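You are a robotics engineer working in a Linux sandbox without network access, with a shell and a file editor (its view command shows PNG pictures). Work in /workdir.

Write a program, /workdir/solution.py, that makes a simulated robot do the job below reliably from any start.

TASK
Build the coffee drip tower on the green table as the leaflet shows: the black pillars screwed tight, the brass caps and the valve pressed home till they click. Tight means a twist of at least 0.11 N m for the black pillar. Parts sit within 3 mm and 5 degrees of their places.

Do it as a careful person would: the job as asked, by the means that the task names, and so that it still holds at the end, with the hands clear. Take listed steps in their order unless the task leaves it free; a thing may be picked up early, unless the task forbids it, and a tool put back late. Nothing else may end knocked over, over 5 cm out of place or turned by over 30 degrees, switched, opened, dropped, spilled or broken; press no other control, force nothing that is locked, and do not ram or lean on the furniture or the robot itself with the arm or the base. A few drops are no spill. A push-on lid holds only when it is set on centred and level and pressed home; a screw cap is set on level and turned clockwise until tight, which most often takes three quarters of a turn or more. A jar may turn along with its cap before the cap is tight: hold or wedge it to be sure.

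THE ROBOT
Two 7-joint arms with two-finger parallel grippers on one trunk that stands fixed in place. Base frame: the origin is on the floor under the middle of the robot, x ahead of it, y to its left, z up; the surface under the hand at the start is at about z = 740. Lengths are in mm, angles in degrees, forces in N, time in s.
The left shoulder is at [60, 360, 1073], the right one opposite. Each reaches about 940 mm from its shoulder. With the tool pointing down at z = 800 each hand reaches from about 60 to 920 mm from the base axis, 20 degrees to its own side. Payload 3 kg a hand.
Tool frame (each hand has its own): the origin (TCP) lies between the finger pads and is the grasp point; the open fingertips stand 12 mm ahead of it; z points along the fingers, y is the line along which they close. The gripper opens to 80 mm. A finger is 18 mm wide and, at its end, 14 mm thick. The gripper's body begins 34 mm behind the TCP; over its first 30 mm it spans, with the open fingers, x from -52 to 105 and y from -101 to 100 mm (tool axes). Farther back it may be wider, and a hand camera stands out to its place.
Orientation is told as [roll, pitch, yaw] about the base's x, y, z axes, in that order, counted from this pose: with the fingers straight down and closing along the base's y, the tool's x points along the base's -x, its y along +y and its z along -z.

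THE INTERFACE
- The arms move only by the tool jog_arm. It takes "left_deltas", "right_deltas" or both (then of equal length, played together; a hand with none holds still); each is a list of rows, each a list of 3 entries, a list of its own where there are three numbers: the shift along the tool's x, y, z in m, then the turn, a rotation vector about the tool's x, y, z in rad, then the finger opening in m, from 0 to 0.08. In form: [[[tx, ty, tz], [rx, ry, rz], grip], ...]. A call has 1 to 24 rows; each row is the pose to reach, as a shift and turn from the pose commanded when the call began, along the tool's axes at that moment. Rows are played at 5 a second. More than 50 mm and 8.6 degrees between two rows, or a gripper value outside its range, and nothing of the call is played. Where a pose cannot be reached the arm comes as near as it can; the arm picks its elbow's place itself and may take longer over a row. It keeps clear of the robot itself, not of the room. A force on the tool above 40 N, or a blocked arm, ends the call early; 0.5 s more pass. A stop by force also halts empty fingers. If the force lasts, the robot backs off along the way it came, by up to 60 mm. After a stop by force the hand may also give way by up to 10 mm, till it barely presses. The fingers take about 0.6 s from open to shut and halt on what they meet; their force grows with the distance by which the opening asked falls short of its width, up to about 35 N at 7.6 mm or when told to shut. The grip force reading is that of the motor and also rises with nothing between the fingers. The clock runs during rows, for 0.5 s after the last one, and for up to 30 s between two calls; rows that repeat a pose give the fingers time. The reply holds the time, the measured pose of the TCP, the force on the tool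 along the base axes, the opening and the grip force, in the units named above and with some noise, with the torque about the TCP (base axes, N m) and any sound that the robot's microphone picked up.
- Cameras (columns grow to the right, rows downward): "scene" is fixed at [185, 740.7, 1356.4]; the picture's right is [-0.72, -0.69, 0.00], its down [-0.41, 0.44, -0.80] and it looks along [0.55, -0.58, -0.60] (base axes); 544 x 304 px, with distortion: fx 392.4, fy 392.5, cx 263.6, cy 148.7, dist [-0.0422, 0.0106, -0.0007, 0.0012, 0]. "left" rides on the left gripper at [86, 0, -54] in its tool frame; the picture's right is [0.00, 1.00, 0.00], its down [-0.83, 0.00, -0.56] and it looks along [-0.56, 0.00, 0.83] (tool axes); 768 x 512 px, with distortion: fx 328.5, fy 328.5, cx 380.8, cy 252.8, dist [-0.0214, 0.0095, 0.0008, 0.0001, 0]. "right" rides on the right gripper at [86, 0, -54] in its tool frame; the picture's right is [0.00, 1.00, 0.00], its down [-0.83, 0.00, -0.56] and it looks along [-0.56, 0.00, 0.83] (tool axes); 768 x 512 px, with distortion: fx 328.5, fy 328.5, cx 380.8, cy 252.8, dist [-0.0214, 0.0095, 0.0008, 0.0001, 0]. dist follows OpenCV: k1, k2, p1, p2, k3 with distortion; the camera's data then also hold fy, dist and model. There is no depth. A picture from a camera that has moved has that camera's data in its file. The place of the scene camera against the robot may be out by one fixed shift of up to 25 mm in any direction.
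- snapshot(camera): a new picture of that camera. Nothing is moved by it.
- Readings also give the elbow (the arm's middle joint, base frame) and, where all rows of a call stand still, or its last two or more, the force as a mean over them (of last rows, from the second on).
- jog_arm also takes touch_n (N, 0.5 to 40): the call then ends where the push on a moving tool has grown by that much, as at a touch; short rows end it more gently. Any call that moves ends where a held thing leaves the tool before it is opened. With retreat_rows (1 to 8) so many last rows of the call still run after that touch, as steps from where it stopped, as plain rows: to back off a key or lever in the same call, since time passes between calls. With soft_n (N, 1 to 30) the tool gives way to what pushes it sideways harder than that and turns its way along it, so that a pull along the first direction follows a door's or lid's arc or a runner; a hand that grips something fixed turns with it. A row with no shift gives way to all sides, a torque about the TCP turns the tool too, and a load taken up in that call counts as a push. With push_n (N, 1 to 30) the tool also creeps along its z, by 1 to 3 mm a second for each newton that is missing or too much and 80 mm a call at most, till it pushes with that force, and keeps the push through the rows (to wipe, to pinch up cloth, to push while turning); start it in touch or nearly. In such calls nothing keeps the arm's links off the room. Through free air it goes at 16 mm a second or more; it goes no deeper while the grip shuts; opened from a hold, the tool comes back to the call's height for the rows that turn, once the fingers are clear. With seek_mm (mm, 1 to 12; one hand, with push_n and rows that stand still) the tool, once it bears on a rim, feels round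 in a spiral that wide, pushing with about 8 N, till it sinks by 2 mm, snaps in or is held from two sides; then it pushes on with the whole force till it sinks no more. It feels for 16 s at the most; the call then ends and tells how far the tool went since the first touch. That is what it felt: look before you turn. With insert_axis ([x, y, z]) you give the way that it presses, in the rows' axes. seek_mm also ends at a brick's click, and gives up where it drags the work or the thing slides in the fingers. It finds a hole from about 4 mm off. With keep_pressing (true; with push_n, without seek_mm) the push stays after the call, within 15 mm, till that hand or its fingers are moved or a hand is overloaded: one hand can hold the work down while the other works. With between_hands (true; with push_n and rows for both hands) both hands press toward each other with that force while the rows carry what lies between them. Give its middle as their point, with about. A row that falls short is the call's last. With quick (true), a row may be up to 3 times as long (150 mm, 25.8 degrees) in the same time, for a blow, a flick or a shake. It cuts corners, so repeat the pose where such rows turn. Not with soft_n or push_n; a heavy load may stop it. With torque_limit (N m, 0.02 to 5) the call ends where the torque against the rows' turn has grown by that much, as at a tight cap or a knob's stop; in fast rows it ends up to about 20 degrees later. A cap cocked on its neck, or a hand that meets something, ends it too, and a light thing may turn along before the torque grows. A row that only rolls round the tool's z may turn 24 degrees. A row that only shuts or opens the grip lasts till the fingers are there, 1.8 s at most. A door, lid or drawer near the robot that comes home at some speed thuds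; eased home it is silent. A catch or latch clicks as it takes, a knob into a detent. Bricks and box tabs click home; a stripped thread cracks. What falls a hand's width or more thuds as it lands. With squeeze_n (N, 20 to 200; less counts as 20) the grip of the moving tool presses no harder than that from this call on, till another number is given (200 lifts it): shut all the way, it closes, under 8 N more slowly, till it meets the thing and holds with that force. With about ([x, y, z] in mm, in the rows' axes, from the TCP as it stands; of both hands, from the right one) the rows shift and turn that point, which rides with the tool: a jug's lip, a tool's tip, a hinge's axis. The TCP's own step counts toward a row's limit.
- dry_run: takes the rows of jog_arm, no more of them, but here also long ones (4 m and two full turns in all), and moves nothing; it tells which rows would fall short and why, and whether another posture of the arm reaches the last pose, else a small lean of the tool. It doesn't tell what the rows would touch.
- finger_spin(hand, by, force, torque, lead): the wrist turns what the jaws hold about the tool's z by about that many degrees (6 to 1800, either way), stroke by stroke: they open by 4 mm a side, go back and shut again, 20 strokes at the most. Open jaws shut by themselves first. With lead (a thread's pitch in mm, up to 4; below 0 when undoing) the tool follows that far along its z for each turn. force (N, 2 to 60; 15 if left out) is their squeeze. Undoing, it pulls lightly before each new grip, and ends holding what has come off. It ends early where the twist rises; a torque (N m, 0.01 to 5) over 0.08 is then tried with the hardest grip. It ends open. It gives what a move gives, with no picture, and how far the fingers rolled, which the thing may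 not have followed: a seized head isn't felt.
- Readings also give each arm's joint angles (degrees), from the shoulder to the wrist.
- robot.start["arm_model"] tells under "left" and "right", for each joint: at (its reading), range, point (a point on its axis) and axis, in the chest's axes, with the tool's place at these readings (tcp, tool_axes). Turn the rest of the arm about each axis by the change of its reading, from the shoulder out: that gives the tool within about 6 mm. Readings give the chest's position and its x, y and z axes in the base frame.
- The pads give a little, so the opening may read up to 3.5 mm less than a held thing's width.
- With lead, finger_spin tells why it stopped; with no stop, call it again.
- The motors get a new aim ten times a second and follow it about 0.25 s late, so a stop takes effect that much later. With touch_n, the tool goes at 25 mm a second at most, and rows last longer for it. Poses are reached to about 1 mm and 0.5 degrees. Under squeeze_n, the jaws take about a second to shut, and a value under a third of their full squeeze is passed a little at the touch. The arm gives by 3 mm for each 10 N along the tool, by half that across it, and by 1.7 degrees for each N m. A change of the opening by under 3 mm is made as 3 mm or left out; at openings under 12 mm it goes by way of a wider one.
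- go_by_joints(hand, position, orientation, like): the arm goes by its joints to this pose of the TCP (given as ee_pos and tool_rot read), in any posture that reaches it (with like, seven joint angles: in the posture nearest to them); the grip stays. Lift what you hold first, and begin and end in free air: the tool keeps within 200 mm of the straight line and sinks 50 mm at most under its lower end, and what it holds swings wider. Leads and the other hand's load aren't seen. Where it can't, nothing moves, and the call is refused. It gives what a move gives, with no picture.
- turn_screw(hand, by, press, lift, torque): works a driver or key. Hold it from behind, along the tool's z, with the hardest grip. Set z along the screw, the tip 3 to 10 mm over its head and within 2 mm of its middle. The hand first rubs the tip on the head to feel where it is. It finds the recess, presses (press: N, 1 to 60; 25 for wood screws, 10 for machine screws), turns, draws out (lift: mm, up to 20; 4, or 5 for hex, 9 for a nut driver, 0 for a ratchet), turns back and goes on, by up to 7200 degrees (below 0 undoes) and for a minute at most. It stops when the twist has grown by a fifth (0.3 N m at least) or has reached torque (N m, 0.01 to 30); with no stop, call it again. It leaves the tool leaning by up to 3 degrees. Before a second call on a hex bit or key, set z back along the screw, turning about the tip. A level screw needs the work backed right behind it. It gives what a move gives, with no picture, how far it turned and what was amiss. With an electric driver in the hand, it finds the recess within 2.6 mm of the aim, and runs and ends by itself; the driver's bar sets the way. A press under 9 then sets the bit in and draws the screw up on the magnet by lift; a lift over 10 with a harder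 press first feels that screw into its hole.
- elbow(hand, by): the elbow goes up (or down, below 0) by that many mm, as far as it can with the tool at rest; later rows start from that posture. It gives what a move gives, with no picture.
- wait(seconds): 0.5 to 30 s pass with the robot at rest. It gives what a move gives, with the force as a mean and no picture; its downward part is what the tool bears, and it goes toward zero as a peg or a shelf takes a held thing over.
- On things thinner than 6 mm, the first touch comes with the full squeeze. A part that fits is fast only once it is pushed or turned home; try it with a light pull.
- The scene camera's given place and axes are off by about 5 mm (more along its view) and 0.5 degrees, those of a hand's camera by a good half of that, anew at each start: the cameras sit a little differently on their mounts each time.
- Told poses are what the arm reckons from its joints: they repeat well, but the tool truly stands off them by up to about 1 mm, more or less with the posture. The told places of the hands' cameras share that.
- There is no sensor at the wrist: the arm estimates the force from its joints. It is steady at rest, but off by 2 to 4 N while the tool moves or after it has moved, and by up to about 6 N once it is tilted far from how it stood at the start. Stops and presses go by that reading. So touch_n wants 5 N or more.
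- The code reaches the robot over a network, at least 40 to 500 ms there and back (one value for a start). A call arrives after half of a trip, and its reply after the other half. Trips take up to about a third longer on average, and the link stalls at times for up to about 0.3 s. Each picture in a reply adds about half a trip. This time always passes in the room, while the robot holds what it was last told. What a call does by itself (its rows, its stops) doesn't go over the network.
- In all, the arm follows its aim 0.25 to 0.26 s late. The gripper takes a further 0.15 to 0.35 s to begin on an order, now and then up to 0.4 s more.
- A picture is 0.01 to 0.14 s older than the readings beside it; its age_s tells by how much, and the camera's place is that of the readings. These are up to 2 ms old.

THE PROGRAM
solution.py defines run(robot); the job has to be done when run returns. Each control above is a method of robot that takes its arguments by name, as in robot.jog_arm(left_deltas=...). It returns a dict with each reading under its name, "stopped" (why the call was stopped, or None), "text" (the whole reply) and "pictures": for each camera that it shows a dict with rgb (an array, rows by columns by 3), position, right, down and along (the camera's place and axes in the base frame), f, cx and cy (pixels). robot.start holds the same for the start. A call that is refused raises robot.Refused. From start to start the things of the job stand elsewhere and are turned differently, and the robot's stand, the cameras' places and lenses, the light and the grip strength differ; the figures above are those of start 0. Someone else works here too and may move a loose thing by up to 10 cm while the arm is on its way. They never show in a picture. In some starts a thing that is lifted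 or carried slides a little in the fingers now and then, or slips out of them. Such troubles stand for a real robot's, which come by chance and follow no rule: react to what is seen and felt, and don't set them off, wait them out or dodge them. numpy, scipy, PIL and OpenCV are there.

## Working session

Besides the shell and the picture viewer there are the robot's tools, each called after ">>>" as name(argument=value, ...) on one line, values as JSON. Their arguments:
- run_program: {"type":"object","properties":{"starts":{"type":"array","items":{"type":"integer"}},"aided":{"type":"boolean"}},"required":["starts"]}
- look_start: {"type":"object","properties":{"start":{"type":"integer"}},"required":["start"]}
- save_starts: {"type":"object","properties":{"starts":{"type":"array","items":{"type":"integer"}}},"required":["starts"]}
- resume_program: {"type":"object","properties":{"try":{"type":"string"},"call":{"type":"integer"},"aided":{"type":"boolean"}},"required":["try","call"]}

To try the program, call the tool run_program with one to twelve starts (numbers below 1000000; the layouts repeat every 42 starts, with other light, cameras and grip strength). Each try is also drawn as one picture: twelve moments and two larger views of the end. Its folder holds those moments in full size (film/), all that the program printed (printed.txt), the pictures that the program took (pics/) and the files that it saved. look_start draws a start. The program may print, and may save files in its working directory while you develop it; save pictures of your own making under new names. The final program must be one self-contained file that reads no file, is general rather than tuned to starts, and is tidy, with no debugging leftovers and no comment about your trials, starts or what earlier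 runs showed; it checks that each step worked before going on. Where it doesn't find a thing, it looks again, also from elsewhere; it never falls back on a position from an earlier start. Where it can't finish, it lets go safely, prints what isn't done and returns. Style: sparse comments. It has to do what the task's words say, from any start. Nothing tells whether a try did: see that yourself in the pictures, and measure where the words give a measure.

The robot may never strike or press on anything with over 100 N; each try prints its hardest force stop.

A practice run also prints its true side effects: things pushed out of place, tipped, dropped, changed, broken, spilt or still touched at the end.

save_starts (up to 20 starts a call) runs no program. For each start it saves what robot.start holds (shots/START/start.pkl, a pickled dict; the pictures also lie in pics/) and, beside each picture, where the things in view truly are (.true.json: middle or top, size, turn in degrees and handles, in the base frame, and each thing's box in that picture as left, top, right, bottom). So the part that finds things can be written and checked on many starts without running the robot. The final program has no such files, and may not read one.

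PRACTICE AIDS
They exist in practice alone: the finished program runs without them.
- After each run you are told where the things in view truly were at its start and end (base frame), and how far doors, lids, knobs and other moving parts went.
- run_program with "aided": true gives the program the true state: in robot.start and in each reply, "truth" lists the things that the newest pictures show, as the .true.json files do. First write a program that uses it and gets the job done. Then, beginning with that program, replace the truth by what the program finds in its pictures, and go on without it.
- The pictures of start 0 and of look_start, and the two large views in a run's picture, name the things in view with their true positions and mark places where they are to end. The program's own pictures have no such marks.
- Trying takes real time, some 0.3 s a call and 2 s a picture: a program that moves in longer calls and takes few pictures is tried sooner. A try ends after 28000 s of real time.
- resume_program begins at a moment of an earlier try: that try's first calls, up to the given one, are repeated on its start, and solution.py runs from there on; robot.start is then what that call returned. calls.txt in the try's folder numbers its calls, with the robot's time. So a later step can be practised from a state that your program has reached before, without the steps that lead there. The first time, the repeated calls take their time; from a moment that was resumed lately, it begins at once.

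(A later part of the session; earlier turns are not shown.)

```bash
cd /workdir && cat src/20_vision.py src/25_parts.py
```

```text
# ---------------------------------------------------------------- pictures

class View:
    """A hand camera's picture; fix is the camera's true pose in the frame of its told pose."""

    def __init__(self, picture, gap, fix):
        self.rgb = np.ascontiguousarray(picture["rgb"], np.uint8)
        u, _, vt = np.linalg.svd(np.array([picture[k] for k in ("right", "down", "along")], float).T)
        self.told = Pose(picture["position"], u @ vt)
        self.K = np.array([[picture["f"], 0, picture["cx"]], [0, picture.get("fy", picture["f"]), picture["cy"]], [0, 0, 1]])
        self.lens = np.array(picture.get("dist", np.zeros(5)), float)
        self.tool = self.told @ Pose(LENS, MOUNT).inv()
        self.gap = gap
        self.correct(fix)
        self._clear = self._tensor = self._colours = None

    def correct(self, fix):
        self.cam = self.told @ fix

    def forget_fingers(self):
        self._clear = None

    def shrunk(self, by):
        """The same view with fewer pixels, in which edges are found from farther off."""
        small = copy.copy(self)
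        size = (self.rgb.shape[1] // by, self.rgb.shape[0] // by)
        small.rgb = cv2.resize(self.rgb[:size[1] * by, :size[0] * by], size, interpolation=cv2.INTER_AREA)
        small.K = np.array([[1, 0, (1 - by) / 2], [0, 1, (1 - by) / 2], [0, 0, by]]) @ self.K / by
        small._clear = np.pad(self.clear[by::by, by::by][:size[1] - 2, :size[0] - 2], 1)
        small._tensor = small._colours = None
        return small

    def project(self, points):
        q = (np.asarray(points, float) - self.cam.p) @ self.cam.R
        depth = np.maximum(q[..., 2], 1.0)
        x, y = np.clip(q[..., 0] / depth, -3, 3), np.clip(q[..., 1] / depth, -3, 3)
        k1, k2, p1, p2, k3 = self.lens
        r = x * x + y * y
        radial = 1 + r * (k1 + r * (k2 + r * k3))
        u = self.K[0, 0] * (x * radial + 2 * p1 * x * y + p2 * (r + 2 * x * x)) + self.K[0, 2]
        v = self.K[1, 1] * (y * radial + p1 * (r + 2 * y * y) + 2 * p2 * x * y) + self.K[1, 2]
        return np.where(q[..., 2:] > 1, np.stack([u, v], -1), -1e3)

    def rays(self, pixels):
        flat = cv2.undistortPoints(np.asarray(pixels, float).reshape(-1, 1, 2), self.K, self.lens)[:, 0]
        return unit(np.c_[flat, np.ones(len(flat))]) @ self.cam.R.T

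    def on_plane(self, pixels, z):
        rays = self.rays(pixels)
        return self.cam.p + rays * ((z - self.cam.p[2]) / np.minimum(rays[:, 2:], -1e-3))

    @property
    def clear(self):
        """1 where the hand's own fingers do not hide the scene."""
        if self._clear is None:
            mask = np.ones(self.rgb.shape[:2], np.uint8)
            for side in (-1, 1):
                for near, far in zip(FINGER, FINGER[1:]):
                    corners = [(x * w, side * (self.gap / 2 + y), z) for z, w, *ys in (near, far) for y in ys for x in (-1, 1)]
                    cv2.fillConvexPoly(mask, cv2.convexHull(self.project(self.tool(corners)).astype(np.int32)), 0)
            mask[int(self.project(self.tool([17, 0, -34]))[1]):] = 0
            self._clear = cv2.erode(mask, np.ones((9, 9), np.uint8), borderValue=0)
        return self._clear

    def pick(self, image, pixels):
        h, w = image.shape[:2]
        cols, rows = np.rint(pixels[..., 0]).astype(int), np.rint(pixels[..., 1]).astype(int)
        return image[np.clip(rows, 0, h - 1), np.clip(cols, 0, w - 1)]

    def sees(self, pixels):
        return self.pick(self.clear, pixels) > 0

    def colour(self, pixels):
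        """Logarithms of red over green, blue over green and brightness, each as against the table's."""
        if self._colours is None:
            r, g, b = cv2.split(np.log(cv2.GaussianBlur(self.rgb.astype(np.float32), (0, 0), 0.9) + 8))
            image = np.dstack([r - g, b - g, (r + g + b) / 3])
            green = image[(r - g < -0.04) & (b - g < -0.03) & (self.clear > 0)]
            self._colours = image - (np.median(green, 0) if len(green) > 3000 else (-0.16, -0.18, 5.0))
        return self.pick(self._colours, pixels)

    def edge(self, pixels, normals):
        """Strength, 0 to 1, of colour edges that run across these normals; pixels is (n, m, 2), normals (n, 2)."""
        if self._tensor is None:
            image = np.log(cv2.GaussianBlur(self.rgb.astype(np.float32), (0, 0), 0.8) + 30)
            grey = image.mean(2, keepdims=True)
            image = np.concatenate([grey, 1.2 * (image - grey)], 2)
            gx, gy = (cv2.Scharr(image, -1, a, 1 - a) / 32 for a in (1, 0))
            self._tensor = np.dstack([(gx * gx).sum(2), (gx * gy).sum(2), (gy * gy).sum(2)])
        maps = pixels.astype(np.float32)
        t = cv2.remap(self._tensor, maps[..., 0], maps[..., 1], cv2.INTER_CUBIC)
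        nx, ny = normals[:, :1], normals[:, 1:]
        across = np.maximum(t[..., 0] * nx * nx + 2 * t[..., 1] * nx * ny + t[..., 2] * ny * ny, 0)
        along = np.maximum(t[..., 0] + t[..., 2] - across, 0)
        strength = np.maximum(np.sqrt(across) - 0.8 * np.sqrt(along), 0)
        return strength / (strength + 0.025)


# z, half width, and inner and outer face beyond the half gap
FINGER = ((12.5, 9, 0, 14), (-5, 9.5, 0, 14), (-6, 9.5, 7, 15), (-22, 10.5, 12, 26), (-35, 11, 10, 26))


# ---------------------------------------------------------------- outlines of the parts

class Outline:
    """Sharp edges, plus the flanks of round pieces, whose outline depends on the eye."""

    def __init__(self):
        self.points, self.tangents, self.facing, self.averted = (np.zeros((0, 3)) for _ in range(4))
        self.flanks = np.zeros((0, 5))
        self.domes = []

    @property
    def middle(self):
        return max([self.points[:, 2].max()] + [centre[2] + r for r, centre in self.domes]) / 2

    def _add(self, points, tangents, facing, averted=0.0):
        """The points show where the face with normal facing is in view and the one with normal averted is not."""
        self.points = np.vstack([self.points, points])
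        self.tangents = np.vstack([self.tangents, np.broadcast_to(tangents, points.shape)])
        self.facing = np.vstack([self.facing, np.broadcast_to(facing, points.shape)])
        self.averted = np.vstack([self.averted, np.broadcast_to(averted, points.shape)])
        return self

    def circle(self, r, z, side=0, up=0, at=(0, 0), arc=(0, 360), far=False):
        """side and up give the normal of the face that has to be in view: outward (or inward, below 0) and along z."""
        count = max(4, int(math.radians(arc[1] - arc[0]) * r ** 0.6 * 1.3))
        a = np.radians(arc[0] + (np.arange(count) + 0.5) / count * (arc[1] - arc[0]))
        out = np.stack([np.cos(a), np.sin(a), 0 * a], 1)
        return self._add(out * r + [*at, z], np.cross(Z, out), out * side + Z * up, out * far)

    def line(self, a, b, facing=0.0, step=4, averted=0.0):
        count = max(2, int(dist(a, b) / step))
        return self._add(np.linspace(a, b, 2 * count + 1)[1::2], unit(np.subtract(b, a)), facing, averted)

    def crease(self, a, b, face, other):
        """An edge between two faces that counts only as a part of the silhouette."""
        return self.line(a, b, face, averted=other).line(a, b, other, averted=face)

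    def dome(self, r, z):
        self.domes.append((r, Z * z))
        return self

    def flank(self, r, z0, z1, r1=None, at=(0, 0), step=3):
        r1 = r if r1 is None else r1
        share = np.linspace(0, 1, 2 * max(2, int((z1 - z0) / step)) + 1)[1::2]
        rows = [(*at, z0 + (z1 - z0) * s, r + (r1 - r) * s, (r1 - r) / (z1 - z0)) for s in share]
        self.flanks = np.vstack([self.flanks, rows])
        return self

    def join(self, other, pose):
        self._add(pose(other.points), *(v @ pose.R.T for v in (other.tangents, other.facing, other.averted)))
        self.domes += [(r, pose(centre)) for r, centre in other.domes]
        self.flanks = np.vstack([self.flanks, np.c_[pose(other.flanks[:, :3]), other.flanks[:, 3:]]])
        return self

    def seen_from(self, eye):
        sight = unit(eye - self.points)
        shown = ((np.sum(self.facing * sight, 1) > 0.02) | ~self.facing.any(1)) & (np.sum(self.averted * sight, 1) <= 0.02)
        points, tangents = [self.points[shown]], [self.tangents[shown]]
        for r, centre in self.domes:
            to_eye = unit(eye - centre)
            across = unit(np.cross(to_eye, Z + 1e-6 * X))
            a = np.linspace(0, 2 * math.pi, 36, endpoint=False)[:, None]
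            out = np.cos(a) * across + np.sin(a) * np.cross(to_eye, across)
            out = out[out[:, 2] > 0]
            points.append(centre + r * out)
            tangents.append(np.cross(to_eye, out))
        to_eye = eye - self.flanks[:, :3]
        reach = (self.flanks[:, 3] + self.flanks[:, 4] * to_eye[:, 2]) / np.maximum(np.hypot(*to_eye[:, :2].T), 1e-6)
        flanks, to_eye, reach = (a[abs(reach) < 0.95] for a in (self.flanks, to_eye, reach))
        for side in (-1, 1):
            a = np.arctan2(to_eye[:, 1], to_eye[:, 0]) + side * np.arccos(reach)
            out = np.stack([np.cos(a), np.sin(a), 0 * a], 1)
            points.append(flanks[:, :3] + out * flanks[:, 3:4])
            tangents.append(unit(Z + out * flanks[:, 4:]))
        return np.vstack(points), np.vstack(tangents)


class Screen:
    """Tells which points lie behind things, given as pairs of a kind and its pose, or before one of the kind sought."""

    def __init__(self, things, sought=None):
        self.things = [(kind.solids, pose.inv(), -9 * (kind is sought)) for kind, pose in things]

    def __call__(self, eye, points):
        hidden = np.zeros(len(points), bool)
        for solids, back, beyond in self.things:
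            start = back(points)[:, None]
            run = back(eye) - start
            flat = start[..., :2] - solids[:, :2]
            a, b = (run[..., :2] ** 2).sum(-1) + 1e-9, (flat * run[..., :2]).sum(-1)
            root = np.sqrt(np.maximum(b * b - a * ((flat ** 2).sum(-1) - (solids[:, 2] - 0.9) ** 2), 0))
            rise = np.where(abs(run[..., 2]) < 1e-6, 1e-6, run[..., 2])
            low, high = (solids[:, 3] + 0.5 - start[..., 2]) / rise, (solids[:, 4] - 0.7 - start[..., 2]) / rise
            enter = np.maximum(np.maximum((-b - root) / a, np.minimum(low, high)), beyond)
            leave = np.minimum(np.minimum((-b + root) / a, np.maximum(low, high)), 1)
            hidden |= (leave > enter).any(1)
        return hidden


def trace(view, outline, pose, hidden=None):
    """The outline's points in view: in the part's frame, as pixels, and the outline's normals there."""
    points, tangents = outline.seen_from(pose.inv()(view.cam.p))
    pixels = view.project(pose(points))
    run = view.project(pose(points + 0.5 * tangents)) - pixels
    keep = view.sees(pixels) & (np.linalg.norm(run, axis=1) > 0.03)
    if hidden is not None:
        keep &= ~hidden(view.cam.p, pose(points))
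    return points[keep], pixels[keep], unit(run[keep][:, ::-1] * [1, -1])


def match(views, outline, pose, shifts=np.zeros((1, 3)), hidden=None):
    """Mean edge strength along the outline, for each shift of the part."""
    total, count = np.zeros(len(shifts)), 0
    for view in views:
        points, _, normals = trace(view, outline, pose, hidden)
        if len(points):
            pixels = view.project(pose(points)[:, None] + shifts)
            total += (view.edge(pixels, normals) * view.sees(pixels)).sum(0)
            count += len(points)
    return total / max(count, 16)


def edge_targets(view, outline, pose, width, hidden=None):
    """For each outline point, the nearest strong edge along its normal, and a weight."""
    points, pixels, normals = trace(view, outline, pose, hidden)
    if not len(points):
        return points, normals, np.zeros(0), np.zeros(0)
    steps = np.arange(-width - 0.5, width + 0.51, 0.25)
    strength = view.edge(pixels[:, None] + normals[:, None] * steps[:, None], normals)
    inner = strength[:, 1:-1]
    peaks = inner * ((inner >= strength[:, :-2]) & (inner > strength[:, 2:])) * np.exp(-0.5 * (steps[1:-1] / (1.2 * width)) ** 2)
    best = peaks.argmax(1) + 1
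    near = np.clip(best[:, None] + np.arange(-3, 4), 0, len(steps) - 1)
    raw = np.take_along_axis(strength / (1.0001 - strength), near, 1)
    raw = np.maximum(raw - 0.7 * raw[:, 3:4], 0) + 1e-9
    offset = (raw * steps[near]).sum(1) / raw.sum(1)
    weight = np.clip((peaks.max(1) - 0.15) / 0.4, 0, 1)
    return points, normals, np.sum(pixels * normals, 1) + offset, weight


def settle(misfit, x, weight, spread, scale):
    """Robust least squares with a weak pull of each unknown toward zero."""
    x, pull = np.array(x, float), np.diag(1 / np.asarray(spread, float) ** 2)
    for _ in range(4):
        r = misfit(x)
        J = np.stack([(misfit(x + 0.01 * e) - r) / 0.01 for e in np.eye(len(x))], 1)
        w = weight / (1 + (r / scale) ** 2)
        x = x - np.linalg.solve(J.T @ (J * w[:, None]) + pull, J.T @ (w * r) + pull @ x)
    return x


def refine(views, outline, placed, spread, hidden=None, widths=(3, 2, 1.5, 1.5)):
    """Fits the pose placed(x), from x = 0, to the edges in the views."""
    x = np.zeros(len(spread))
    for width in widths:
        data = [(view, *edge_targets(view, outline, placed(x), width, hidden)) for view in views]

        def misfit(y):
            pose = placed(y)
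            return np.concatenate([np.sum(v.project(pose(p)) * n, 1) - goal for v, p, n, goal, _ in data])

        x = settle(misfit, x, np.concatenate([d[4] for d in data]), spread, 0.35 * width)
    return placed(x)


def grid(reach, step, a=X, b=Y):
    ticks = np.arange(-int(reach / step), int(reach / step) + 1) * step
    return (ticks[:, None, None] * a + ticks[None, :, None] * b).reshape(-1, 3)


def swivelled(pose, pivot, yaw):
    return upright(pivot, yaw) @ pose.shifted(-pivot)


def locate(views, outline, guess, reach, yaws=(0,), step=1.0, hidden=None):
    """Finds a part that rests like guess within reach of it; gives its pose and how well it matches."""
    shifts, middle = grid(reach, step), guess(Z * outline.middle)
    scores = np.array([match(views, outline, swivelled(guess, middle, yaw), shifts, hidden) for yaw in yaws])
    i, j = np.unravel_index(scores.argmax(), scores.shape)
    pose = refine(views, outline, lambda x: swivelled(guess, middle, yaws[i] + x[2]).shifted(shifts[j] + [x[0], x[1], 0]),
                  (5, 5, 10 if len(yaws) > 1 else 1e-3), hidden)
    return pose, float(match(views, outline, pose, hidden=hidden)[0])


def ring_outline():
    lobe = Outline().circle(4.6, 10, at=(58, 0)).circle(13.2, 10, at=(58, 0), arc=(-80, 80)).circle(40.8, 10, arc=(26, 94))
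    for side in (-1, 1):
        lobe.line([39, side * 16.2, 10], [58, side * 13.4, 10])
    ring = Outline().circle(23.5, 10)
    for k in range(3):
        ring.join(lobe, upright([0, 0, 0], 120 * k))
    return ring


def base_outline():
    base = Outline().circle(77.5, 21.4, side=-1).circle(34.6, 28.2).circle(38.1, 28.2)
    for x, y in POSTS:
        base.flank(3, 24, 33, at=(x, y)).circle(3, 34, side=-1, at=(x, y))
    return base


def pin_outline(top):
    return Outline().flank(3.8, 101, top - 3, step=1.5).circle(3.2, top - 0.8, side=-1).circle(3.8, 100, side=1)


def round_pillar(r, top):
    pillar = pin_outline(top).flank(r, 1, 99)
    for z, up in ((0, -1), (100, 1)):
        pillar.circle(r, z, side=1).circle(r, z, up=up, far=True)
    return pillar


def black_outline():
    pillar = pin_outline(124)
    for k in range(6):
        a, b, face = heading(60 * k - 30) * 10.9, heading(60 * k + 30) * 10.9, heading(60 * k)
        pillar.line(a + Z * 100, b + Z * 100, -face, 2).line(a, b, face, 2)
        pillar.crease(a, a + Z * 100, heading(60 * k - 60), face)
    return pillar


def cap_outline():
    cap = Outline().flank(8, 0.5, 12.5, step=1).dome(8, 12.3)
    return cap.circle(8, 0, side=1).circle(8, 0, up=-1, far=True).circle(4.2, 0, up=-1)


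class Kind:
    """solids are (x, y, radius, from z, to z); the fingers close on width with their tips at height tip.
    They come with an opening that is wider by slack, and go with one that is wider by leave.
    plain is an outline that fits however the part is turned about its axis."""

    def __init__(self, name, outline, solids, width=0, tip=0, period=0, slack=16, leave=8, plain=None):
        self.name, self.outline, self.width, self.tip, self.period = name, outline, width, tip, period
        self.slack, self.leave, self.plain = slack, leave, plain or outline
        self.solids = np.array([s if len(s) == 5 else (0, 0, *s) for s in solids], float)
        self.radius = float((np.hypot(*self.solids[:, :2].T) + self.solids[:, 2]).max())
        self.height = float(self.solids[:, 4].max())
        self.skin = np.vstack([cylinder_skin(*s) for s in self.solids])


def cylinder_skin(x, y, r, z0, z1):
    levels = [(r, z) for z in np.linspace(z0, z1, 2 + int((z1 - z0) / 14))] + [(s, z1) for s in np.arange(r - 12, 0, -12)]
    return np.array([heading(a) * s + [x, y, z] for s, z in levels for a in np.linspace(0, 360, 6 + int(s * 0.6), endpoint=False)])


POSTS = np.array([heading(120 * k)[:2] * 58 for k in range(3)])
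BASE = Kind("base", base_outline(), [(78, 0, 21.4), (38, 21, 23)] + [(x, y, 3, 23, 34) for x, y in POSTS], period=120)
BLACK = Kind("black pillar", black_outline(), [(10.2, 0, 100), (3.8, 100, 124)], 19, 85, 60, plain=round_pillar(10.2, 124))
BEECH = Kind("beech pillar", round_pillar(10.4, 119), [(10.4, 0, 100), (3.8, 100, 119)], 21, 84)
RING = Kind("walnut ring", ring_outline(),
            [(40.8, 0, 10)] + [(x * s, y * s, r, 0, 10) for x, y in POSTS for s, r in ((1, 13.2), (0.75, 15))], 19.3, 1.5, 120,
            plain=Outline().circle(23.5, 10).circle(40.8, 10))
CARAFE = Kind("carafe", Outline().circle(23.8, 68.2).circle(21, 68.2).circle(24, 48.2, side=1).circle(24, 61.8, side=1)
              .flank(32.3, 3, 13).flank(32.3, 16, 44, 25).circle(31.7, 3, side=1).flank(24, 49, 66),
              [(32, 0, 16), (28, 16, 32), (24, 32, 68)], 48, 57)
GLASS = Kind("grounds glass", Outline().circle(27.9, 68.2).circle(24.9, 68.2).circle(27.9, 56, side=1).circle(27.9, 66, side=1)
             .circle(27.9, 56, side=-1).flank(27.9, 23, 66), [(22, 0, 12), (28, 12, 68)], 56, 52)
TANK = Kind("drip tank", Outline().circle(27.9, 78.1).circle(25, 78.1).flank(27.9, 23, 76).circle(27.9, 34, side=1)
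            .circle(27.9, 64, side=1), [(22, 0, 12), (28, 12, 78)], 56, 62)
FILTER = Kind("stem filter", Outline().circle(17.6, 3.2, side=-1).circle(17.6, 0, side=1).flank(6.2, 40, 51, step=1.5)
              .circle(6.1, 52, side=-1).circle(6.2, 39, side=1).flank(1.9, 12, 36), [(18, 0, 3), (2, 3, 39), (6.2, 39, 53)], 12.4, 46, leave=3)
SPREADER = Kind("drip spreader", Outline().circle(28, 16.5).circle(25.7, 16.5).flank(28, 7, 15).circle(28, 6.9, side=1),
                [(23, 0, 7), (28, 7, 16.5)], 56, 8.5)
COVER = Kind("tank cover", Outline().circle(27.7, 16.7, side=-1).circle(7.2, 17.2).flank(27.9, 8, 15).circle(27.8, 7.2, side=1),
             [(23, 0, 7), (28, 7, 17)], 56, 8.5)
VALVE = Kind("drip valve", Outline().flank(5.8, 93, 111, step=1.5).circle(5.8, 92, side=1).circle(4.3, 114.4, side=-1)
             .flank(2.1, 20, 90).circle(9, 14), [(7, 0, 10), (9, 10, 14), (2.1, 14, 92), (5.8, 92, 115)], 11.6, 96)
CAP = Kind("brass cap", cap_outline(), [(8, 0, 15), (5.5, 15, 20)], 16, 5, slack=10)
RODS = (BLACK, BEECH, VALVE)


RACK_MIDDLE, RACK_SIZE = np.array([2.0, -22.0]), np.array([184.0, 204.0])


def rack_outline():
    """The rack's top, about the middle one of the black pillars."""
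    corners = [np.append(RACK_MIDDLE + RACK_SIZE / 2 * signs, 12) for signs in ((1, 1), (-1, 1), (-1, -1), (1, -1))]
    rack = Outline()
    for a, b in zip(corners, corners[1:] + corners[:1]):
        rack.line(a, b, np.cross(Z, unit(b - a)))
    return rack


def rack_skin():
    top = [(*(RACK_MIDDLE + RACK_SIZE * share), 12) for share in itertools.product(np.linspace(-0.45, 0.45, 13), repeat=2)]
    pins = [(x, y, z) for x in (-65, 0, 70) for y in (-55, 0, 55) for z in (19, 26)]
    return np.vstack([rack_outline().points, top, pins, cylinder_skin(-35, -105, 12, 12, 26)])


def tilted(middle, axis, kind):
    """The pose of a part with its middle there and its y level."""
    R = turn(Z * bearing(axis)) @ turn(Y * angle_between(axis, Z))
    return Pose(middle - R[:, 2] * kind.outline.middle, R)


def on_side(kind):
    """How the part lies on a level top, with its middle over the origin."""
    tilt, height = {CAP: (101, 8), VALVE: (92, 7.5), CARAFE: (98.5, 29), FILTER: (103, 12.3)}.get(kind, (90, kind.radius))
    return tilted(Z * height, turn(Y * tilt) @ Z, kind)


class Part:
    def __init__(self, kind, pose, floor=TABLE):
        self.kind, self.pose, self.floor = kind, pose, floor
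        self.ease = None

    @property
    def lying(self):
        return angle_between(self.pose.axis, Z) > (8 if self.kind in RODS else 45)

    @property
    def outline(self):
        return self.kind.plain if self.lying else self.kind.outline

    @property
    def middle(self):
        return self.pose(Z * self.kind.outline.middle)

    @property
    def at_origin(self):
        """Its pose if it were set down over the origin, much as it rests now."""
        return on_side(self.kind) if self.lying or self.kind is VALVE else upright(np.zeros(3))
```

```bash
cd /workdir && cat src/27_finding.py
```

```text
# ---------------------------------------------------------------- finding things on the table

COLOURS = {
    "table": ((-0.06, -0.05, -0.75), (0.06, 0.05, 0.35)),
    "wood": ((0.28, -0.18, -1.4), (0.62, 0.16, -0.1)),
    "beech": ((0.3, -0.45, -1.0), (0.56, -0.15, 0.3)),
    "black": ((-0.1, -0.1, -4.0), (0.35, 0.35, -0.95)),
    "amber": ((0.4, -0.9, -1.5), (1.0, -0.05, -0.1)),
    "blue": ((-0.6, 0.28, -1.2), (-0.08, 0.9, 0.0)),
    "red": ((0.6, -0.3, -1.4), (2.0, 0.3, 0.1)),
    "steel": ((0.07, 0.07, -0.9), (0.27, 0.27, 0.6)),
    "glass": ((0.025, 0.025, -0.3), (0.22, 0.22, 0.6)),
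    "brass": ((0.17, -1.5, -1.3), (0.52, -0.3, 0.6)),
}


def votes(views, points, colour, hidden=None):
    """In how many views each point has that colour, and how many show it."""
    low, high = COLOURS[colour]
    yes, shown = np.zeros(points.shape[:-1]), np.zeros(points.shape[:-1])
    for view in views:
        pixels = view.project(points)
        seen, found = view.sees(pixels), view.colour(pixels)
        if hidden is not None:
            seen &= ~hidden(view.cam.p, points)
        yes += seen & (found > low).all(-1) & (found < high).all(-1)
        shown += seen
    return yes, shown


def share_of(views, points, colour, hidden=None):
    yes, shown = votes(views, points, colour, hidden)
    return yes / np.maximum(shown, 1)


def scan(views, outline, rest, spots, hidden=None):
    """How well a part, resting like rest does at the origin, matches at each spot; and how many views show it."""
    total, count = np.zeros(len(spots)), np.zeros(len(spots))
    tiles = np.unique(np.floor(spots[:, :2] / 64), axis=0, return_inverse=True)[1].ravel()
    for tile in range(tiles.max() + 1 if len(spots) else 0):
        members = np.flatnonzero(tiles == tile)
        middle = spots[members].mean(0)
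        pose = rest.shifted(middle)
        for view in views:
            points, _, normals = trace(view, outline, pose, hidden)
            if len(points) > 12:
                every = np.linspace(0, len(points) - 1, min(len(points), 44)).astype(int)
                pixels = view.project(pose(points[every])[:, None] + (spots[members] - middle))
                seen = view.sees(pixels)
                total[members] += (view.edge(pixels, normals[every]) * seen).mean(0)
                count[members] += seen.mean(0)
    return total / np.maximum(count, 1), count


def peaks(spots, scores, apart, most):
    found, scores = [], scores.copy()
    while len(found) < most and len(scores) and scores.max() > 0:
        found.append(spots[scores.argmax()])
        scores[np.linalg.norm(spots - found[-1], axis=1) < apart] = 0
    return found


def table_grid(middle, reach, step):
    return grid(reach, step) + [middle[0], middle[1], TABLE]


class Table:
    """A map of the table top: where it is bare, and where the leaflets' stands hide it up to its far edge."""

    def __init__(self, views, middle):
        cells = table_grid(middle, 640, 4)
        self.cells = cells.reshape(2 * [math.isqrt(len(cells))] + [3])
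        green = votes(views, self.cells, "table")[0] > 0
        _, labels, stats, _ = cv2.connectedComponentsWithStats(cv2.erode(green.astype(np.uint8), np.ones((3, 3))))
        main = cv2.dilate((labels == 1 + stats[1:, cv2.CC_STAT_AREA].argmax()).astype(np.uint8), np.ones((3, 3)))
        corners = cv2.boxPoints(cv2.minAreaRect(cv2.findNonZero(main)))
        top = cv2.fillConvexPoly(np.zeros_like(main), corners.astype(np.int32), 1) > 0
        behind = top & (np.cumsum(main[::-1], 0)[::-1] == 0)
        blocks = cv2.connectedComponents(cv2.morphologyEx((top & ~green).astype(np.uint8), cv2.MORPH_OPEN, np.ones((9, 9))))[1]
        self.stand = behind | (np.isin(blocks, blocks[behind]) & (blocks > 0))
        self.top, self.bare = top & ~self.stand, top & green
        self.steel = share_of(views, self.cells + Z * 12, "steel") > 0.3
        self.raised = votes(views, self.cells + Z * 11, "table")[0] == 0
        self.taken = np.zeros_like(top)
        self.leeway = 4 * cv2.distanceTransform(self.top.astype(np.uint8), cv2.DIST_L2, 3)

    def at(self, layer, points):
        index = np.clip(np.rint((np.asarray(points) - self.cells[0, 0]) / 4).astype(int), 0, len(layer) - 1)
        return layer[index[..., 0], index[..., 1]]

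    def spots(self, middle, reach, step):
        spots = table_grid(middle, reach, step)
        return spots[self.at(self.top, spots)]

    def clutter(self, things):
        """Points on whatever else stands on the table."""
        low = self.top & ~self.bare & self.raised & (self.leeway > 8)
        for kind, pose in things:
            if pose.p[2] < TABLE + 5 or kind is CAP:
                shadow = cv2.convexHull(np.float32((pose(kind.skin) - self.cells[0, 0])[:, 1::-1] / 4))
                shadow = cv2.fillConvexPoly(np.zeros(low.shape, np.uint8), np.rint(shadow).astype(np.int32), 1)
                low &= (cv2.dilate(shadow, np.ones((5, 5))) == 0) | (self.steel & (kind in (CAP, BASE)))
        low = cv2.morphologyEx(low.astype(np.uint8), cv2.MORPH_OPEN, np.ones((3, 3)))
        rows, columns = np.indices(low.shape)
        keep = (low > 0) & ((cv2.erode(low, np.ones((3, 3))) == 0) | ((rows % 3 == 0) & (columns % 3 == 0)))
        near_steel = cv2.dilate((self.steel & (low > 0)).astype(np.uint8), np.ones((7, 7))) > 0
        self.taken = (low > 0) & ~near_steel
        points = [self.cells[keep] + Z * np.where(near_steel[keep], 12, 24)[:, None]]
        depth = 4 * np.cumsum(self.stand, 0)
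        keep = self.stand & (depth[-1] > 40) & (columns % 4 == 0) & ((depth <= 70) | ((rows % 6 == 0) & (depth < 150)))
        return np.vstack(points + [self.cells[keep] + Z * np.minimum(4 * depth[keep], 285)[:, None]])


def girdle(r, z, count=4):
    return [heading(360 * k / count) * r + Z * z for k in range(count)]


# The colour of each kind, points that show it, and the heights of what it may stand on.
LOOKS = {
    RING: ("wood", girdle(32, 10, 6), (0,)),
    BLACK: ("black", [Z * 65, Z * 40, Z * 15, Z * 90], (12, 0)),
    BEECH: ("beech", [Z * 65, Z * 40, Z * 15, Z * 90], (12, 0)),
    CARAFE: ("amber", girdle(14, 25), (0,)),
    TANK: ("blue", girdle(14, 45), (0,)),
    COVER: ("wood", girdle(18, 16, 6), (0,)),
    FILTER: ("red", [Z * 44, Z * 48], (0,)),
    SPREADER: ("steel", girdle(12, 12), (0,)),
    GLASS: ("glass", girdle(14, 35), (0,)),
    VALVE: ("brass", [Z * 96, Z * 102, Z * 108, Z * 60], (15, 0)),
    CAP: ("brass", girdle(4.5, 10) + [Z * 5, Z * 15], (0, 11)),
}


def screen_round(things, p, sought=None):
    return Screen([(kind, pose) for kind, pose in things if dist(pose.p[:2], p[:2]) < 220], sought)


def likeness(views, part, hidden=None):
    """From 0 to 1, how much the views look like this part."""
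    colour, marks, _ = LOOKS[part.kind]
    yes, shown = votes(views, part.pose(marks), colour, hidden)
    score = match(views, part.outline, part.pose, hidden=hidden)[0] * yes.sum() / max(shown.sum(), min(len(views), 2) * 0.7 * len(marks))
    if part.kind is CAP:
        score *= 1 - share_of(views, part.middle + np.array(girdle(17, 0, 8)), colour).mean()
    return float(score)


def restings(kind, dropped):
    """Groups of the ways in which the part may rest on a level top, with its middle over the origin."""
    standing, lying = [upright(np.zeros(3))], [upright(np.zeros(3), yaw) @ on_side(kind) for yaw in range(0, 360, 15)]
    if kind is CAP:
        return [lying[:1]] + [standing] * dropped
    return [standing] + [lying] * (dropped and kind in (CARAFE, GLASS, TANK, FILTER))


def resting_parts(views, kind, rests, spots, most, others):
    """Likely parts that rest at these spots as one of the rests does at the origin."""
    (colour, marks, _), found, several = LOOKS[kind], [], len(rests) > 1
    coloured = spots[share_of(views, spots + (Z * rests[0](marks[0])[2] if several else rests[0](marks[0])), colour) > 0.15]
    spots = spots[cKDTree(coloured).query(spots, distance_upper_bound=24)[0] < 24] if several else coloured
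    scores, coarse = np.zeros((len(rests), len(spots))), [view.shrunk(2) for view in views] if several else views
    for row, rest in zip(scores, rests):
        shares = share_of(views, spots[:, None] + rest(marks), colour).mean(1)
        near = shares > 0.3
        row[near] = shares[near] * (1 if kind is CAP else scan(coarse, kind.plain, rest, spots[near])[0])
    yaws = np.arange(-9, 10, 3) if several else np.arange(0, 360, 15) if rests[0].axis[2] < 0.5 else np.arange(0, kind.period or 1, 4)
    for p in peaks(spots, scores.max(0), kind.radius + 4, most + (5 if kind is CAP else 2)):
        rest = rests[scores[:, (spots == p).all(1)].argmax()]
        pose, _ = locate(views, kind.outline, rest.shifted(p), 4, yaws, hidden=screen_round(others, p))
        found.append(Part(kind, pose, p[2]))
    return found


def streaks(cells, most):
    """The middles and directions of the longest thin, straight runs among these points."""
    cells, found = cells[np.random.default_rng(0).permutation(len(cells))[:1500]], []
    while len(found) < most and len(cells) > 8:
        apart = np.linalg.norm(cells[:, None] - cells, axis=2)
        pairs = np.argwhere((apart > 30) & (apart < 100))
        if not len(pairs):
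            break
        a, b = cells[pairs[np.linspace(0, len(pairs) - 1, 1200).astype(int)].T]
        offsets = cells - (a + b)[:, None] / 2
        along = np.einsum("ijk,ik->ij", offsets, unit(b - a))
        across = np.where(abs(along) < 56, np.sqrt(np.maximum((offsets ** 2).sum(2) - along ** 2, 0)), 99)
        filled = sum(((across < 6) & (abs(along - z) < 4)).any(1) for z in range(-52, 53, 8))
        core, shell = (across < 12).sum(1), ((across > 16) & (across < 28)).sum(1)
        best = (filled * (core / (core + shell)) + 1e-3 * core).argmax()
        members = cells[across[best] < 12]
        found.append((members.mean(0), np.linalg.svd(members - members.mean(0), full_matrices=False)[2][0]))
        cells = cells[across[best] > 18]
    return found


def loosely(views, kind, pose, hidden, outline=None):
    """Fits a part's place and tilt."""
    middle = Pose(Z * kind.outline.middle)
    return refine(views, outline or kind.plain, lambda x: pose @ middle @ Pose(x[:3], turn([x[3], x[4], 0])) @ middle.inv(), [5] * 5, hidden)


def fallen_rods(views, kind, spots, others):
    """Likely pillars or valves that lie or lean, at any angle, over these spots."""
    colour, found, coarse = LOOKS[kind][0], [], [view.shrunk(3) for view in views]
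    spots, shaft = (spots, Outline().flank(2.1, 0, 60)) if kind is VALVE else (spots[::3], Outline().flank(10.3, 30, 90))
    cells = np.vstack([(spots + Z * z)[votes(views, spots + Z * z, colour)[0] >= 2] for z in range(5, 80, 3)])
    yes, shown = votes(views, cells, colour, Screen(others, kind))
    for middle, axis in streaks(cells[(yes >= 2) & (yes > 0.7 * shown)], 5):
        hidden, ways = screen_round(others, middle, kind), []
        for way in (axis, -axis):
            pose = loosely(coarse, kind, tilted(middle, way, kind), hidden, shaft)
            slides = np.arange(-56, 40, 1.5)[:, None] * pose.axis
            pose = pose.shifted(slides[match(views + coarse, kind.plain, pose, slides, hidden).argmax()])
            pose = loosely(views, kind, loosely(coarse, kind, pose, hidden), hidden)
            brass = share_of(views, pose([Z * 106, Z * 112]), "brass").mean()
            ways.append((match(views, kind.plain, pose, hidden=hidden)[0] + 0.2 * brass, pose))
        pose = max(ways, key=lambda item: item[0])[1]
        found.append(Part(kind, tilted(pose(Z * kind.outline.middle), pose.axis, kind)))
    return [part for part in found if part.lying and part.pose(kind.skin)[:, 2].min() > TABLE - 5]


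def overlap(part, kind, pose):
    """Whether the part would be inside that other thing."""
    inside = pose.inv()(part.pose(Z * np.linspace(0.1, 0.9, 9)[:, None] * part.kind.height))[:, None]
    x, y, r, low, high = kind.solids.T
    return ((np.hypot(inside[..., 0] - x, inside[..., 1] - y) < r + 3 * (kind is part.kind))
            & (inside[..., 2] > low) & (inside[..., 2] < high)).any(1).sum() > 2


def apart_from(things, kind, spots):
    """Those of the spots where a part of this kind has room between the things that stand on the table."""
    for other, pose in things:
        if not (other in (RING, BASE) and kind is CAP or pose.p[2] > TABLE + 40 or pose.axis[2] < 0.5 and other in RODS):
            room = (41 if other is RING else other.radius) + min(kind.radius, 41) - 5
            spots = spots[np.hypot(*(spots - pose(Z * other.outline.middle))[:, :2].T) > room]
    return spots


def find_parts(views, kind, spots, most, others, ledges=None):
    """Up to so many parts of this kind at these spots, apart from the others.
    With ledges, spots on top of other things, it also looks for parts that were dropped and may have landed any way."""
    dropped, free = ledges is not None, apart_from(others, kind, spots)
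    levels = [free + Z * floor for floor in LOOKS[kind][2]] + (ledges or [])
    found = [part for rests in restings(kind, dropped) for level in levels for part in resting_parts(views, kind, rests, level, most, others)]
    if dropped and kind in RODS:
        found += fallen_rods(views, kind, spots, others)
    parts, rated = [], [(likeness(views, part, screen_round(others, part.middle, kind)), part) for part in found]
    for score, part in sorted(rated, key=lambda item: -item[0]):
        if score > 0.35 and all(dist(part.middle[:2], other.middle[:2]) > 1.5 * kind.radius for other in parts) \
                and not any(overlap(part, *other) for other in others):
            part.score = score
            parts.append(part)
    return parts[:most]


def find_askew(views, kind, seat, hidden):
    """The part that matches best in this seat or somewhat above and beside it."""
    coarse, middle = [view.shrunk(3) for view in views], seat(Z * kind.outline.middle)
    shifts = (grid(9, 3)[:, None] + Z * np.arange(0, 25, 3)[:, None]).reshape(-1, 3)
    tips = [np.zeros(3)] + [heading(way) * tip for tip in (8, 16, 24) for way in range(0, 360, 40)]
    poses = [Pose(middle, turn(tip)) @ seat.shifted(-middle) for tip in tips]
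    outline = kind.plain if kind is BLACK else kind.outline
    scores = np.array([match(coarse, outline, pose, shifts, hidden) for pose in poses])
    starts = [poses[i].shifted(shifts[scores[i].argmax()]) for i in np.argsort(-scores.max(1))[:4]]
    fits = [loosely(views, kind, loosely(coarse, kind, pose, hidden, outline), hidden, outline) for pose in starts]
    fits += [loosely(views, kind, seat, hidden, outline)]
    return Part(kind, max(fits, key=lambda pose: match(views, outline, pose, hidden=hidden)[0] - 0.004 * dist(pose.p, seat.p)))


def fit_hold(view, part, hold):
    """How a part sits in the fingers, where it may have slid or tipped since it sat at hold; and how well that matches."""
    kind, outline, coarse, origin = part.kind, part.outline, view.shrunk(4), np.zeros(3)

    def fitted(seen, start, play):
        roll, spin = (3, 3) if kind is RING else (0.4, 1 if kind is BLACK else 1e-3)
        spread = (play, 0.4, play, roll, 1.5 * play, 0.7 if kind in (CAP, RING) else 1e-3, spin)
        pose = refine([seen], outline, lambda x: view.tool @ Pose(x[:3], turn(x[3:6])) @ start @ upright(origin, x[6]), spread)
        return view.tool.inv() @ pose

    def merit(other):
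        return match([view], outline, view.tool @ other)[0] - 0.012 * min(dist(other.p, hold.p), 6) - 0.004 * min(twist(other, hold), 10)

    shifts = grid(12, 1.5, X, Z)
    extras = itertools.product((-8, -4, 0, 4, 8), (-6, -3, 0, 3, 6)) if kind is RING else [(0, 0)]
    tipped = [Pose(origin, turn([roll, pitch, 0])) @ hold @ upright(origin, spin) for roll, spin in extras for pitch in range(-24, 25, 3)]
    scores = np.array([match([coarse], outline, view.tool @ h, shifts @ view.tool.R.T) for h in tipped])
    starts = [tipped[i].shifted(shifts[scores[i].argmax()]) for i in np.argsort(-scores.max(1))[:5]]
    best = max([fitted(view, hold, 0.4)] + [fitted(view, fitted(coarse, start, 1.5), 1) for start in [hold] + starts], key=merit)
    return best, float(match([view], outline, view.tool @ best)[0])


def follow(views, outline, last, hidden):
    """The tower's pose, which is near the last one unless the views clearly show otherwise; and how well it matches."""
    kept = refine(views, outline, lambda x: last @ upright([x[0], x[1], 0], x[2]), (0.7, 0.7, 0.08), hidden, (5, 3, 2, 1.5, 1.5))
    score = float(match(views, outline, kept, hidden=hidden)[0])
    moved, other = locate(views, outline, last, 8, np.arange(-14, 15, 2), hidden=hidden)
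    return (moved, other) if other > score + 0.05 else (kept, score)


def sight_sidelong(view, outline, last, hidden):
    """The same for a view from the side, in which the arm's small errors also show in the height."""
    shifts = grid(4.5, 0.5, view.cam.R[:, 0], Z)
    start = last.shifted(shifts[match([view], outline, last, shifts, hidden).argmax()])
    pose = refine([view], outline, start.shifted, (0.7, 0.7, 0.7), hidden)
    return pose, float(match([view], outline, pose, hidden=hidden)[0])


def find_rack(views, parts):
    rows = [np.array([part.pose.p for part in parts if part.kind is kind and part.floor > TABLE]) for kind in (BLACK, BEECH)]
    if len(rows[0]) < 3 or len(rows[1]) < 3:
        return None
    guess = upright([*rows[0].mean(0)[:2], TABLE], bearing(rows[1].mean(0) - rows[0].mean(0)))
    pose, score = locate(views, rack_outline(), guess, 3, (-1, 0, 1))
    return pose if score > 0.3 else None


def find_base(views, middle, reach, outline=BASE.outline, yaw=0.0):
    spots = table_grid(middle, reach, 4)
    spots = spots[share_of(views, spots[:, None] + girdle(68, 21, 8), "wood").mean(1) > 0.35]
    scores, _ = scan(views, BASE.outline, upright(np.zeros(3)), spots)
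    found = [locate(views, outline, upright(p, yaw), 6, np.arange(-60, 60, 3), 1.5) for p in peaks(spots, scores, 30, 3)]
    return max(found, key=lambda item: item[1], default=(None, 0.0))


def calibrate(views, base):
    """Fits the camera's place on its hand, and the base's pose, to views of the base from several sides."""
    def fitted_alone(view):
        pose, _ = locate([view], BASE.outline, base, 12, (-3, 0, 3), 1.5)
        return refine([view], BASE.outline, lambda x: Pose(pose.p + x[:3], turn(Z * x[3]) @ pose.R), (5, 5, 5, 2), widths=(5, 4, 3, 2))

    def misfit(y):
        fix, pose = unpacked(y)
        for view in views:
            view.correct(fix)
        return np.concatenate([np.sum(v.project(pose(p)) * n, 1) - goal for v, (p, n, goal, _) in zip(views, data)])

    def unpacked(y):
        return Pose(y[:3], turn(y[3:6])), upright(base.p + [y[6], y[7], 0], base.yaw + y[8])

    x, poses = np.zeros(9), [fitted_alone(view) for view in views]
    for width, scale in ((2, 3), (2.5, 1), (1.5, 0.5), (1.5, 0.4)):
        data = [edge_targets(view, BASE.outline, pose, width) for view, pose in zip(views, poses)]
        x = settle(misfit, x, np.concatenate([d[3] for d in data]), (5, 5, 5, 0.4, 0.4, 0.4, 10, 10, 5), scale)
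        misfit(x)
        for view in views:
            view.forget_fingers()
        poses = [unpacked(x)[1]] * len(views)
    return unpacked(x)
```

```bash
cd /workdir && cat src/28_reach.py src/40_plan.py
```

```text
# ---------------------------------------------------------------- reach and clearance

SHOULDER = {"left": np.array([60.0, 360.0, 1073.0]), "right": np.array([60.0, -360.0, 1073.0])}
UPPER_ARM, FOREARM, WRIST_OFFSET, HAND_LENGTH = 326.6, 392.8, 88.0, 207.0
FOREARM_KINK = math.atan2(82.5, 384)


def cross(a, b):
    return np.array([a[1] * b[2] - a[2] * b[1], a[2] * b[0] - a[0] * b[2], a[0] * b[1] - a[1] * b[0]])


def direction(v):
    return v / max(math.sqrt(v @ v), 1e-9)


class Posture:
    """The arm with its elbow up and its tool at pose."""

    def __init__(self, hand, pose):
        shoulder, z = SHOULDER[hand], pose.axis
        self.knuckle = pose.p - HAND_LENGTH * z
        forearm = direction((self.knuckle - shoulder) * [1, 1, 0]) + 0.2 * Z
        for _ in range(5):
            out = direction(forearm - (forearm @ z) * z)
            self.wrist = self.knuckle - WRIST_OFFSET * out
            self.span = math.sqrt((self.wrist - shoulder) @ (self.wrist - shoulder))
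            along = (self.wrist - shoulder) / self.span
            up = direction(Z - along[2] * along)
            foot = min((UPPER_ARM ** 2 - FOREARM ** 2 + self.span ** 2) / (2 * self.span), UPPER_ARM)
            self.elbow = shoulder + foot * along + math.sqrt(max(UPPER_ARM ** 2 - foot ** 2, 0)) * up
            bone, side = direction(self.wrist - self.elbow), cross(up, along)
            forearm = bone * math.cos(FOREARM_KINK) + cross(side, bone) * math.sin(FOREARM_KINK)
        self.forearm, self.hinge = forearm, direction(cross(forearm, z))
        self.bend = math.degrees(math.acos(max(-1, min(1, forearm @ z))))
        self.roll = math.degrees(math.acos(max(-1, min(1, self.hinge @ side))))
        spin = math.degrees(math.atan2(pose.R[:, 1] @ -out, pose.R[:, 0] @ -out))
        self.spin = wrap(spin * (1 if hand == "right" else -1) - 45) + 45

    @property
    def excess(self):
        """Above 0 where it is beyond the arm's range."""
        return max(250 - self.span, self.span - 716, 14 - self.bend, self.bend - 160, self.roll - 115, -108 - self.spin, self.spin - 197)

    @property
    def strain(self):
        return (max(self.span - 670, 0) / 25) ** 2 + (max(30 - self.bend, 0) / 12) ** 2 + (self.roll / 70) ** 2 \
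            + (self.spin / 110) ** 2 + (max(330 - self.span, 0) / 50) ** 2

    def links(self, pose):
        """Capsules round the wrist and forearm: two ends and a radius."""
        return ((pose.p - 145 * pose.axis, self.knuckle - 10 * pose.axis, 50), (self.knuckle, self.wrist, 50),
                (self.wrist - 70 * self.hinge, self.wrist + 70 * self.hinge, 54),
                (self.wrist, self.wrist - 250 * self.forearm, 62), (self.wrist - 250 * self.forearm, self.elbow, 75))


def hand_boxes(gap):
    """The hand in its tool frame: lower and upper corners. The first four are the fingers."""
    h = gap / 2
    boxes = [((-9, h, -5), (9, h + 15, 12)), ((-9, -h - 15, -5), (9, -h, 12)),
             ((-10.5, h + 5, -34), (10.5, h + 26, -5)), ((-10.5, -h - 26, -34), (10.5, -h - 5, -5)),
             ((-19, -102, -100), (19, 102, -34)), ((-32, -50, -105), (32, 50, -75)), ((-52, -21, -82), (-28, 21, -41)),
             ((73, -16, -84), (109, 16, -45)), ((19, -6, -95), (73, 6, -66)), ((-80, -80, -160), (80, 80, -104))]
    return np.array(boxes, float)


CORNERS = np.array(list(itertools.product((0, 1), repeat=3)))


def heights(pose, boxes):
    """How far each box is above the table."""
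    return (boxes[:, CORNERS, np.arange(3)] @ pose.R[2]).min(1) + pose.p[2] - TABLE


class Room:
    """Everything to keep clear of, as points, and the hands and poses that have proved bad."""

    def __init__(self, points, failed=()):
        self.points, self.failed = points, failed

    def gaps(self, pose, boxes):
        """The distance of each box from the nearest obstacle."""
        near = self.points - pose.p
        near = near[np.einsum("ij,ij->i", near, near) < 215 ** 2] @ pose.R
        if not len(near):
            return np.full(len(boxes), 50.0)
        outside = np.maximum(np.maximum(boxes[:, None, 0] - near, near - boxes[:, None, 1]), 0)
        return np.sqrt(np.einsum("ijk,ijk->ij", outside, outside).min(1))

    def gap_round(self, kind, pose):
        """The distance of a part from the table and the nearest obstacle."""
        near = pose.inv()(self.points[np.abs(self.points - pose.p).max(1) < 170])[:, None]
        x, y, r, low, high = kind.solids.T
        beside, beyond = np.hypot(near[..., 0] - x, near[..., 1] - y) - r, np.maximum(low - near[..., 2], near[..., 2] - high)
        return np.hypot(np.maximum(beside, 0), np.maximum(beyond, 0)).min(initial=pose(kind.skin)[:, 2].min() - TABLE)

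    def has_failed(self, hand, pose):
        return any(hand == name and dist(pose.p, bad.p) < 25 and twist(pose, bad) < 11 for name, bad in self.failed)

    def arm_gap(self, pose, posture):
        links = posture.links(pose)
        lowest = min(min(a[2], b[2]) - r for a, b, r in links)
        high, gap = self.points[self.points[:, 2] > lowest - 40], min(40.0, lowest - TABLE)
        for a, b, r in links if len(high) else ():
            share = np.clip((high - a) @ (b - a) / ((b - a) @ (b - a)), 0, 1)
            off = high - a - share[:, None] * (b - a)
            gap = min(gap, math.sqrt(np.einsum("ij,ij->i", off, off).min()) - r)
        return gap


# ---------------------------------------------------------------- planning

def clearance(room, arm, pose):
    """The least gap round the arm, its hand and what it holds."""
    boxes = hand_boxes(max(arm.gap, arm.opening))
    gap = min(heights(pose, boxes).min(), room.gaps(pose, boxes).min(), room.arm_gap(pose, Posture(arm.name, pose)) + 5)
    return min(gap, room.gap_round(arm.part.kind, pose @ arm.hold)) if arm.part else gap


def facing_out(hand, p):
    return tool(bearing(p - SHOULDER[hand]))


def within_reach(hand, pose):
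    """The pose, drawn level toward the middle of the arm's range as far as need be."""
    for _ in range(40):
        posture = Posture(hand, pose)
        if posture.excess < 0 and posture.strain < 3:
            break
        pose = pose.shifted(unit((SHOULDER[hand] + X * 450 - pose.p) * [1, 1, 0]) * 15)
    return pose


def route(room, arm, goal, margin):
    """The shortest way with this margin, from a family of ways over and round things, as a list of stations."""
    hand, start, known = arm.name, arm.pose, {}
    ends = [(pose.p, clearance(room, arm, pose) - 1.5, Posture(hand, pose).excess + 1) for pose in (start, goal)]

    def clear(pose):
        return Posture(hand, pose).excess < max([0] + [excess - 0.02 * dist(p, pose.p) for p, _, excess in ends]) and \
            clearance(room, arm, pose) >= min([margin] + [gap + (margin - 10) / 60 * dist(p, pose.p) for p, gap, _ in ends])

    def passable(a, b):
        if (a, b) not in known:
            known[a, b] = all(map(clear, steps_to(a, b, 16, 6)[::-1]))
        return known[a, b]

    def refuges(pose):
        inward = unit((SHOULDER[hand] - pose.p) * [1, 1, 0])
        spots = [(pose.p + Z * up + inward * pull, pull) for up in (0, 50, 110, 180, 270, 370) for pull in (0, 70, 150, 280)]
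        found = [Pose(p, pose.R) for p, pull in spots[1:] if pull < 200]
        found += [Pose(p, facing_out(hand, p)) for p, pull in spots[1:]]
        return [pose] + [spot for spot in found if spot.p[2] < 1260 and clear(spot)]

    def effort(a, b):
        return dist(a.p, b.p) + 2.5 * twist(a, b) + 40 * (a is not b)

    ways = sorted(itertools.product(refuges(start), refuges(goal)), key=lambda w: effort(start, w[0]) + effort(*w) + effort(w[1], goal))
    for a, b in ways:
        if (a is start or passable(start, a)) and (b is goal or passable(b, goal)) and passable(a, b):
            return [a] * (a is not start) + [b] * (b is not goal) + [goal]
    return None


def toe(lean):
    """How far the fingertips reach below the TCP."""
    return 12 * math.cos(math.radians(lean)) + 9 * abs(math.sin(math.radians(lean)))


def hold_on(kind, lean, side=0, deeper=0):
    """An upright part's pose in the frame of a tool that holds it; side is for the rings, which are held by their wall."""
    R = tool(30 if kind is BLACK else 0, lean)
    grasp = Pose(Z * (kind.tip - deeper + toe(lean)) - R[:, 2] * [3.5, 3.5, 0], R)
    if kind is RING:
        grasp = upright(heading(60) * 31.4, 60 + 90 * side) @ grasp
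    return grasp.inv()


def hold_lying(part, lean, yaw, along, aside=0, above=0):
    """The same for a part on its side, held that far along it; at yaw 0 the camera looks toward its top."""
    ahead = bearing(part.pose.axis) + yaw
    R, p = tool(ahead, lean), part.pose(Z * along)
    floor = part.floor if part.kind is CAP else p[2] - part.kind.width / 2
    p += heading(ahead) * aside - 3.5 * R[:, 2]
    p[2] = max(p[2], floor + 1.2 + above + toe(lean))
    return Pose(p, R).inv() @ part.pose


def fits_hand(kind, hold):
    return Room(hold(kind.skin)).gaps(Pose(np.zeros(3)), hand_boxes(kind.width)[4:]).min() > 4


def span(kind, hold):
    """The part's width between the fingers."""
    askew = min(abs(hold.axis[1]), 1)
    return kind.width if kind is not CAP else 8 + 8 * math.sqrt(1 - askew ** 2) + 12 * askew


def centred(kind, found, planned):
    """The hold once the closing fingers have drawn the part between them."""
    if kind is RING:
        return planned.shifted(Z * (found.p[2] - planned.p[2]))
    return Pose([found.p[0], planned.p[1], found.p[2]], planned.R)


def awkwardness(room, hand, pose, gap, rise):
    """The cost of working at pose and of coming down there from that far above; infinite where that can't be done."""
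    boxes, cost = hand_boxes(gap), 0.0
    least = min(40.0, 4 + heights(pose, boxes[4:]).min())
    if least < 6.5 or room.has_failed(hand, pose):
        return math.inf
    for share in np.linspace(0, 1, 2 + int(rise / 25)):
        spot = pose.shifted(Z * rise * share)
        posture = Posture(hand, spot)
        if posture.excess > 0:
            return math.inf
        gaps = room.gaps(spot, boxes)
        least = min(least, 1.5 * gaps[:4].min() + 1, gaps[4:].min(), room.arm_gap(spot, posture))
        if least < 2.5:
            return math.inf
        cost = max(cost, posture.strain)
    return cost + 30 / least
```

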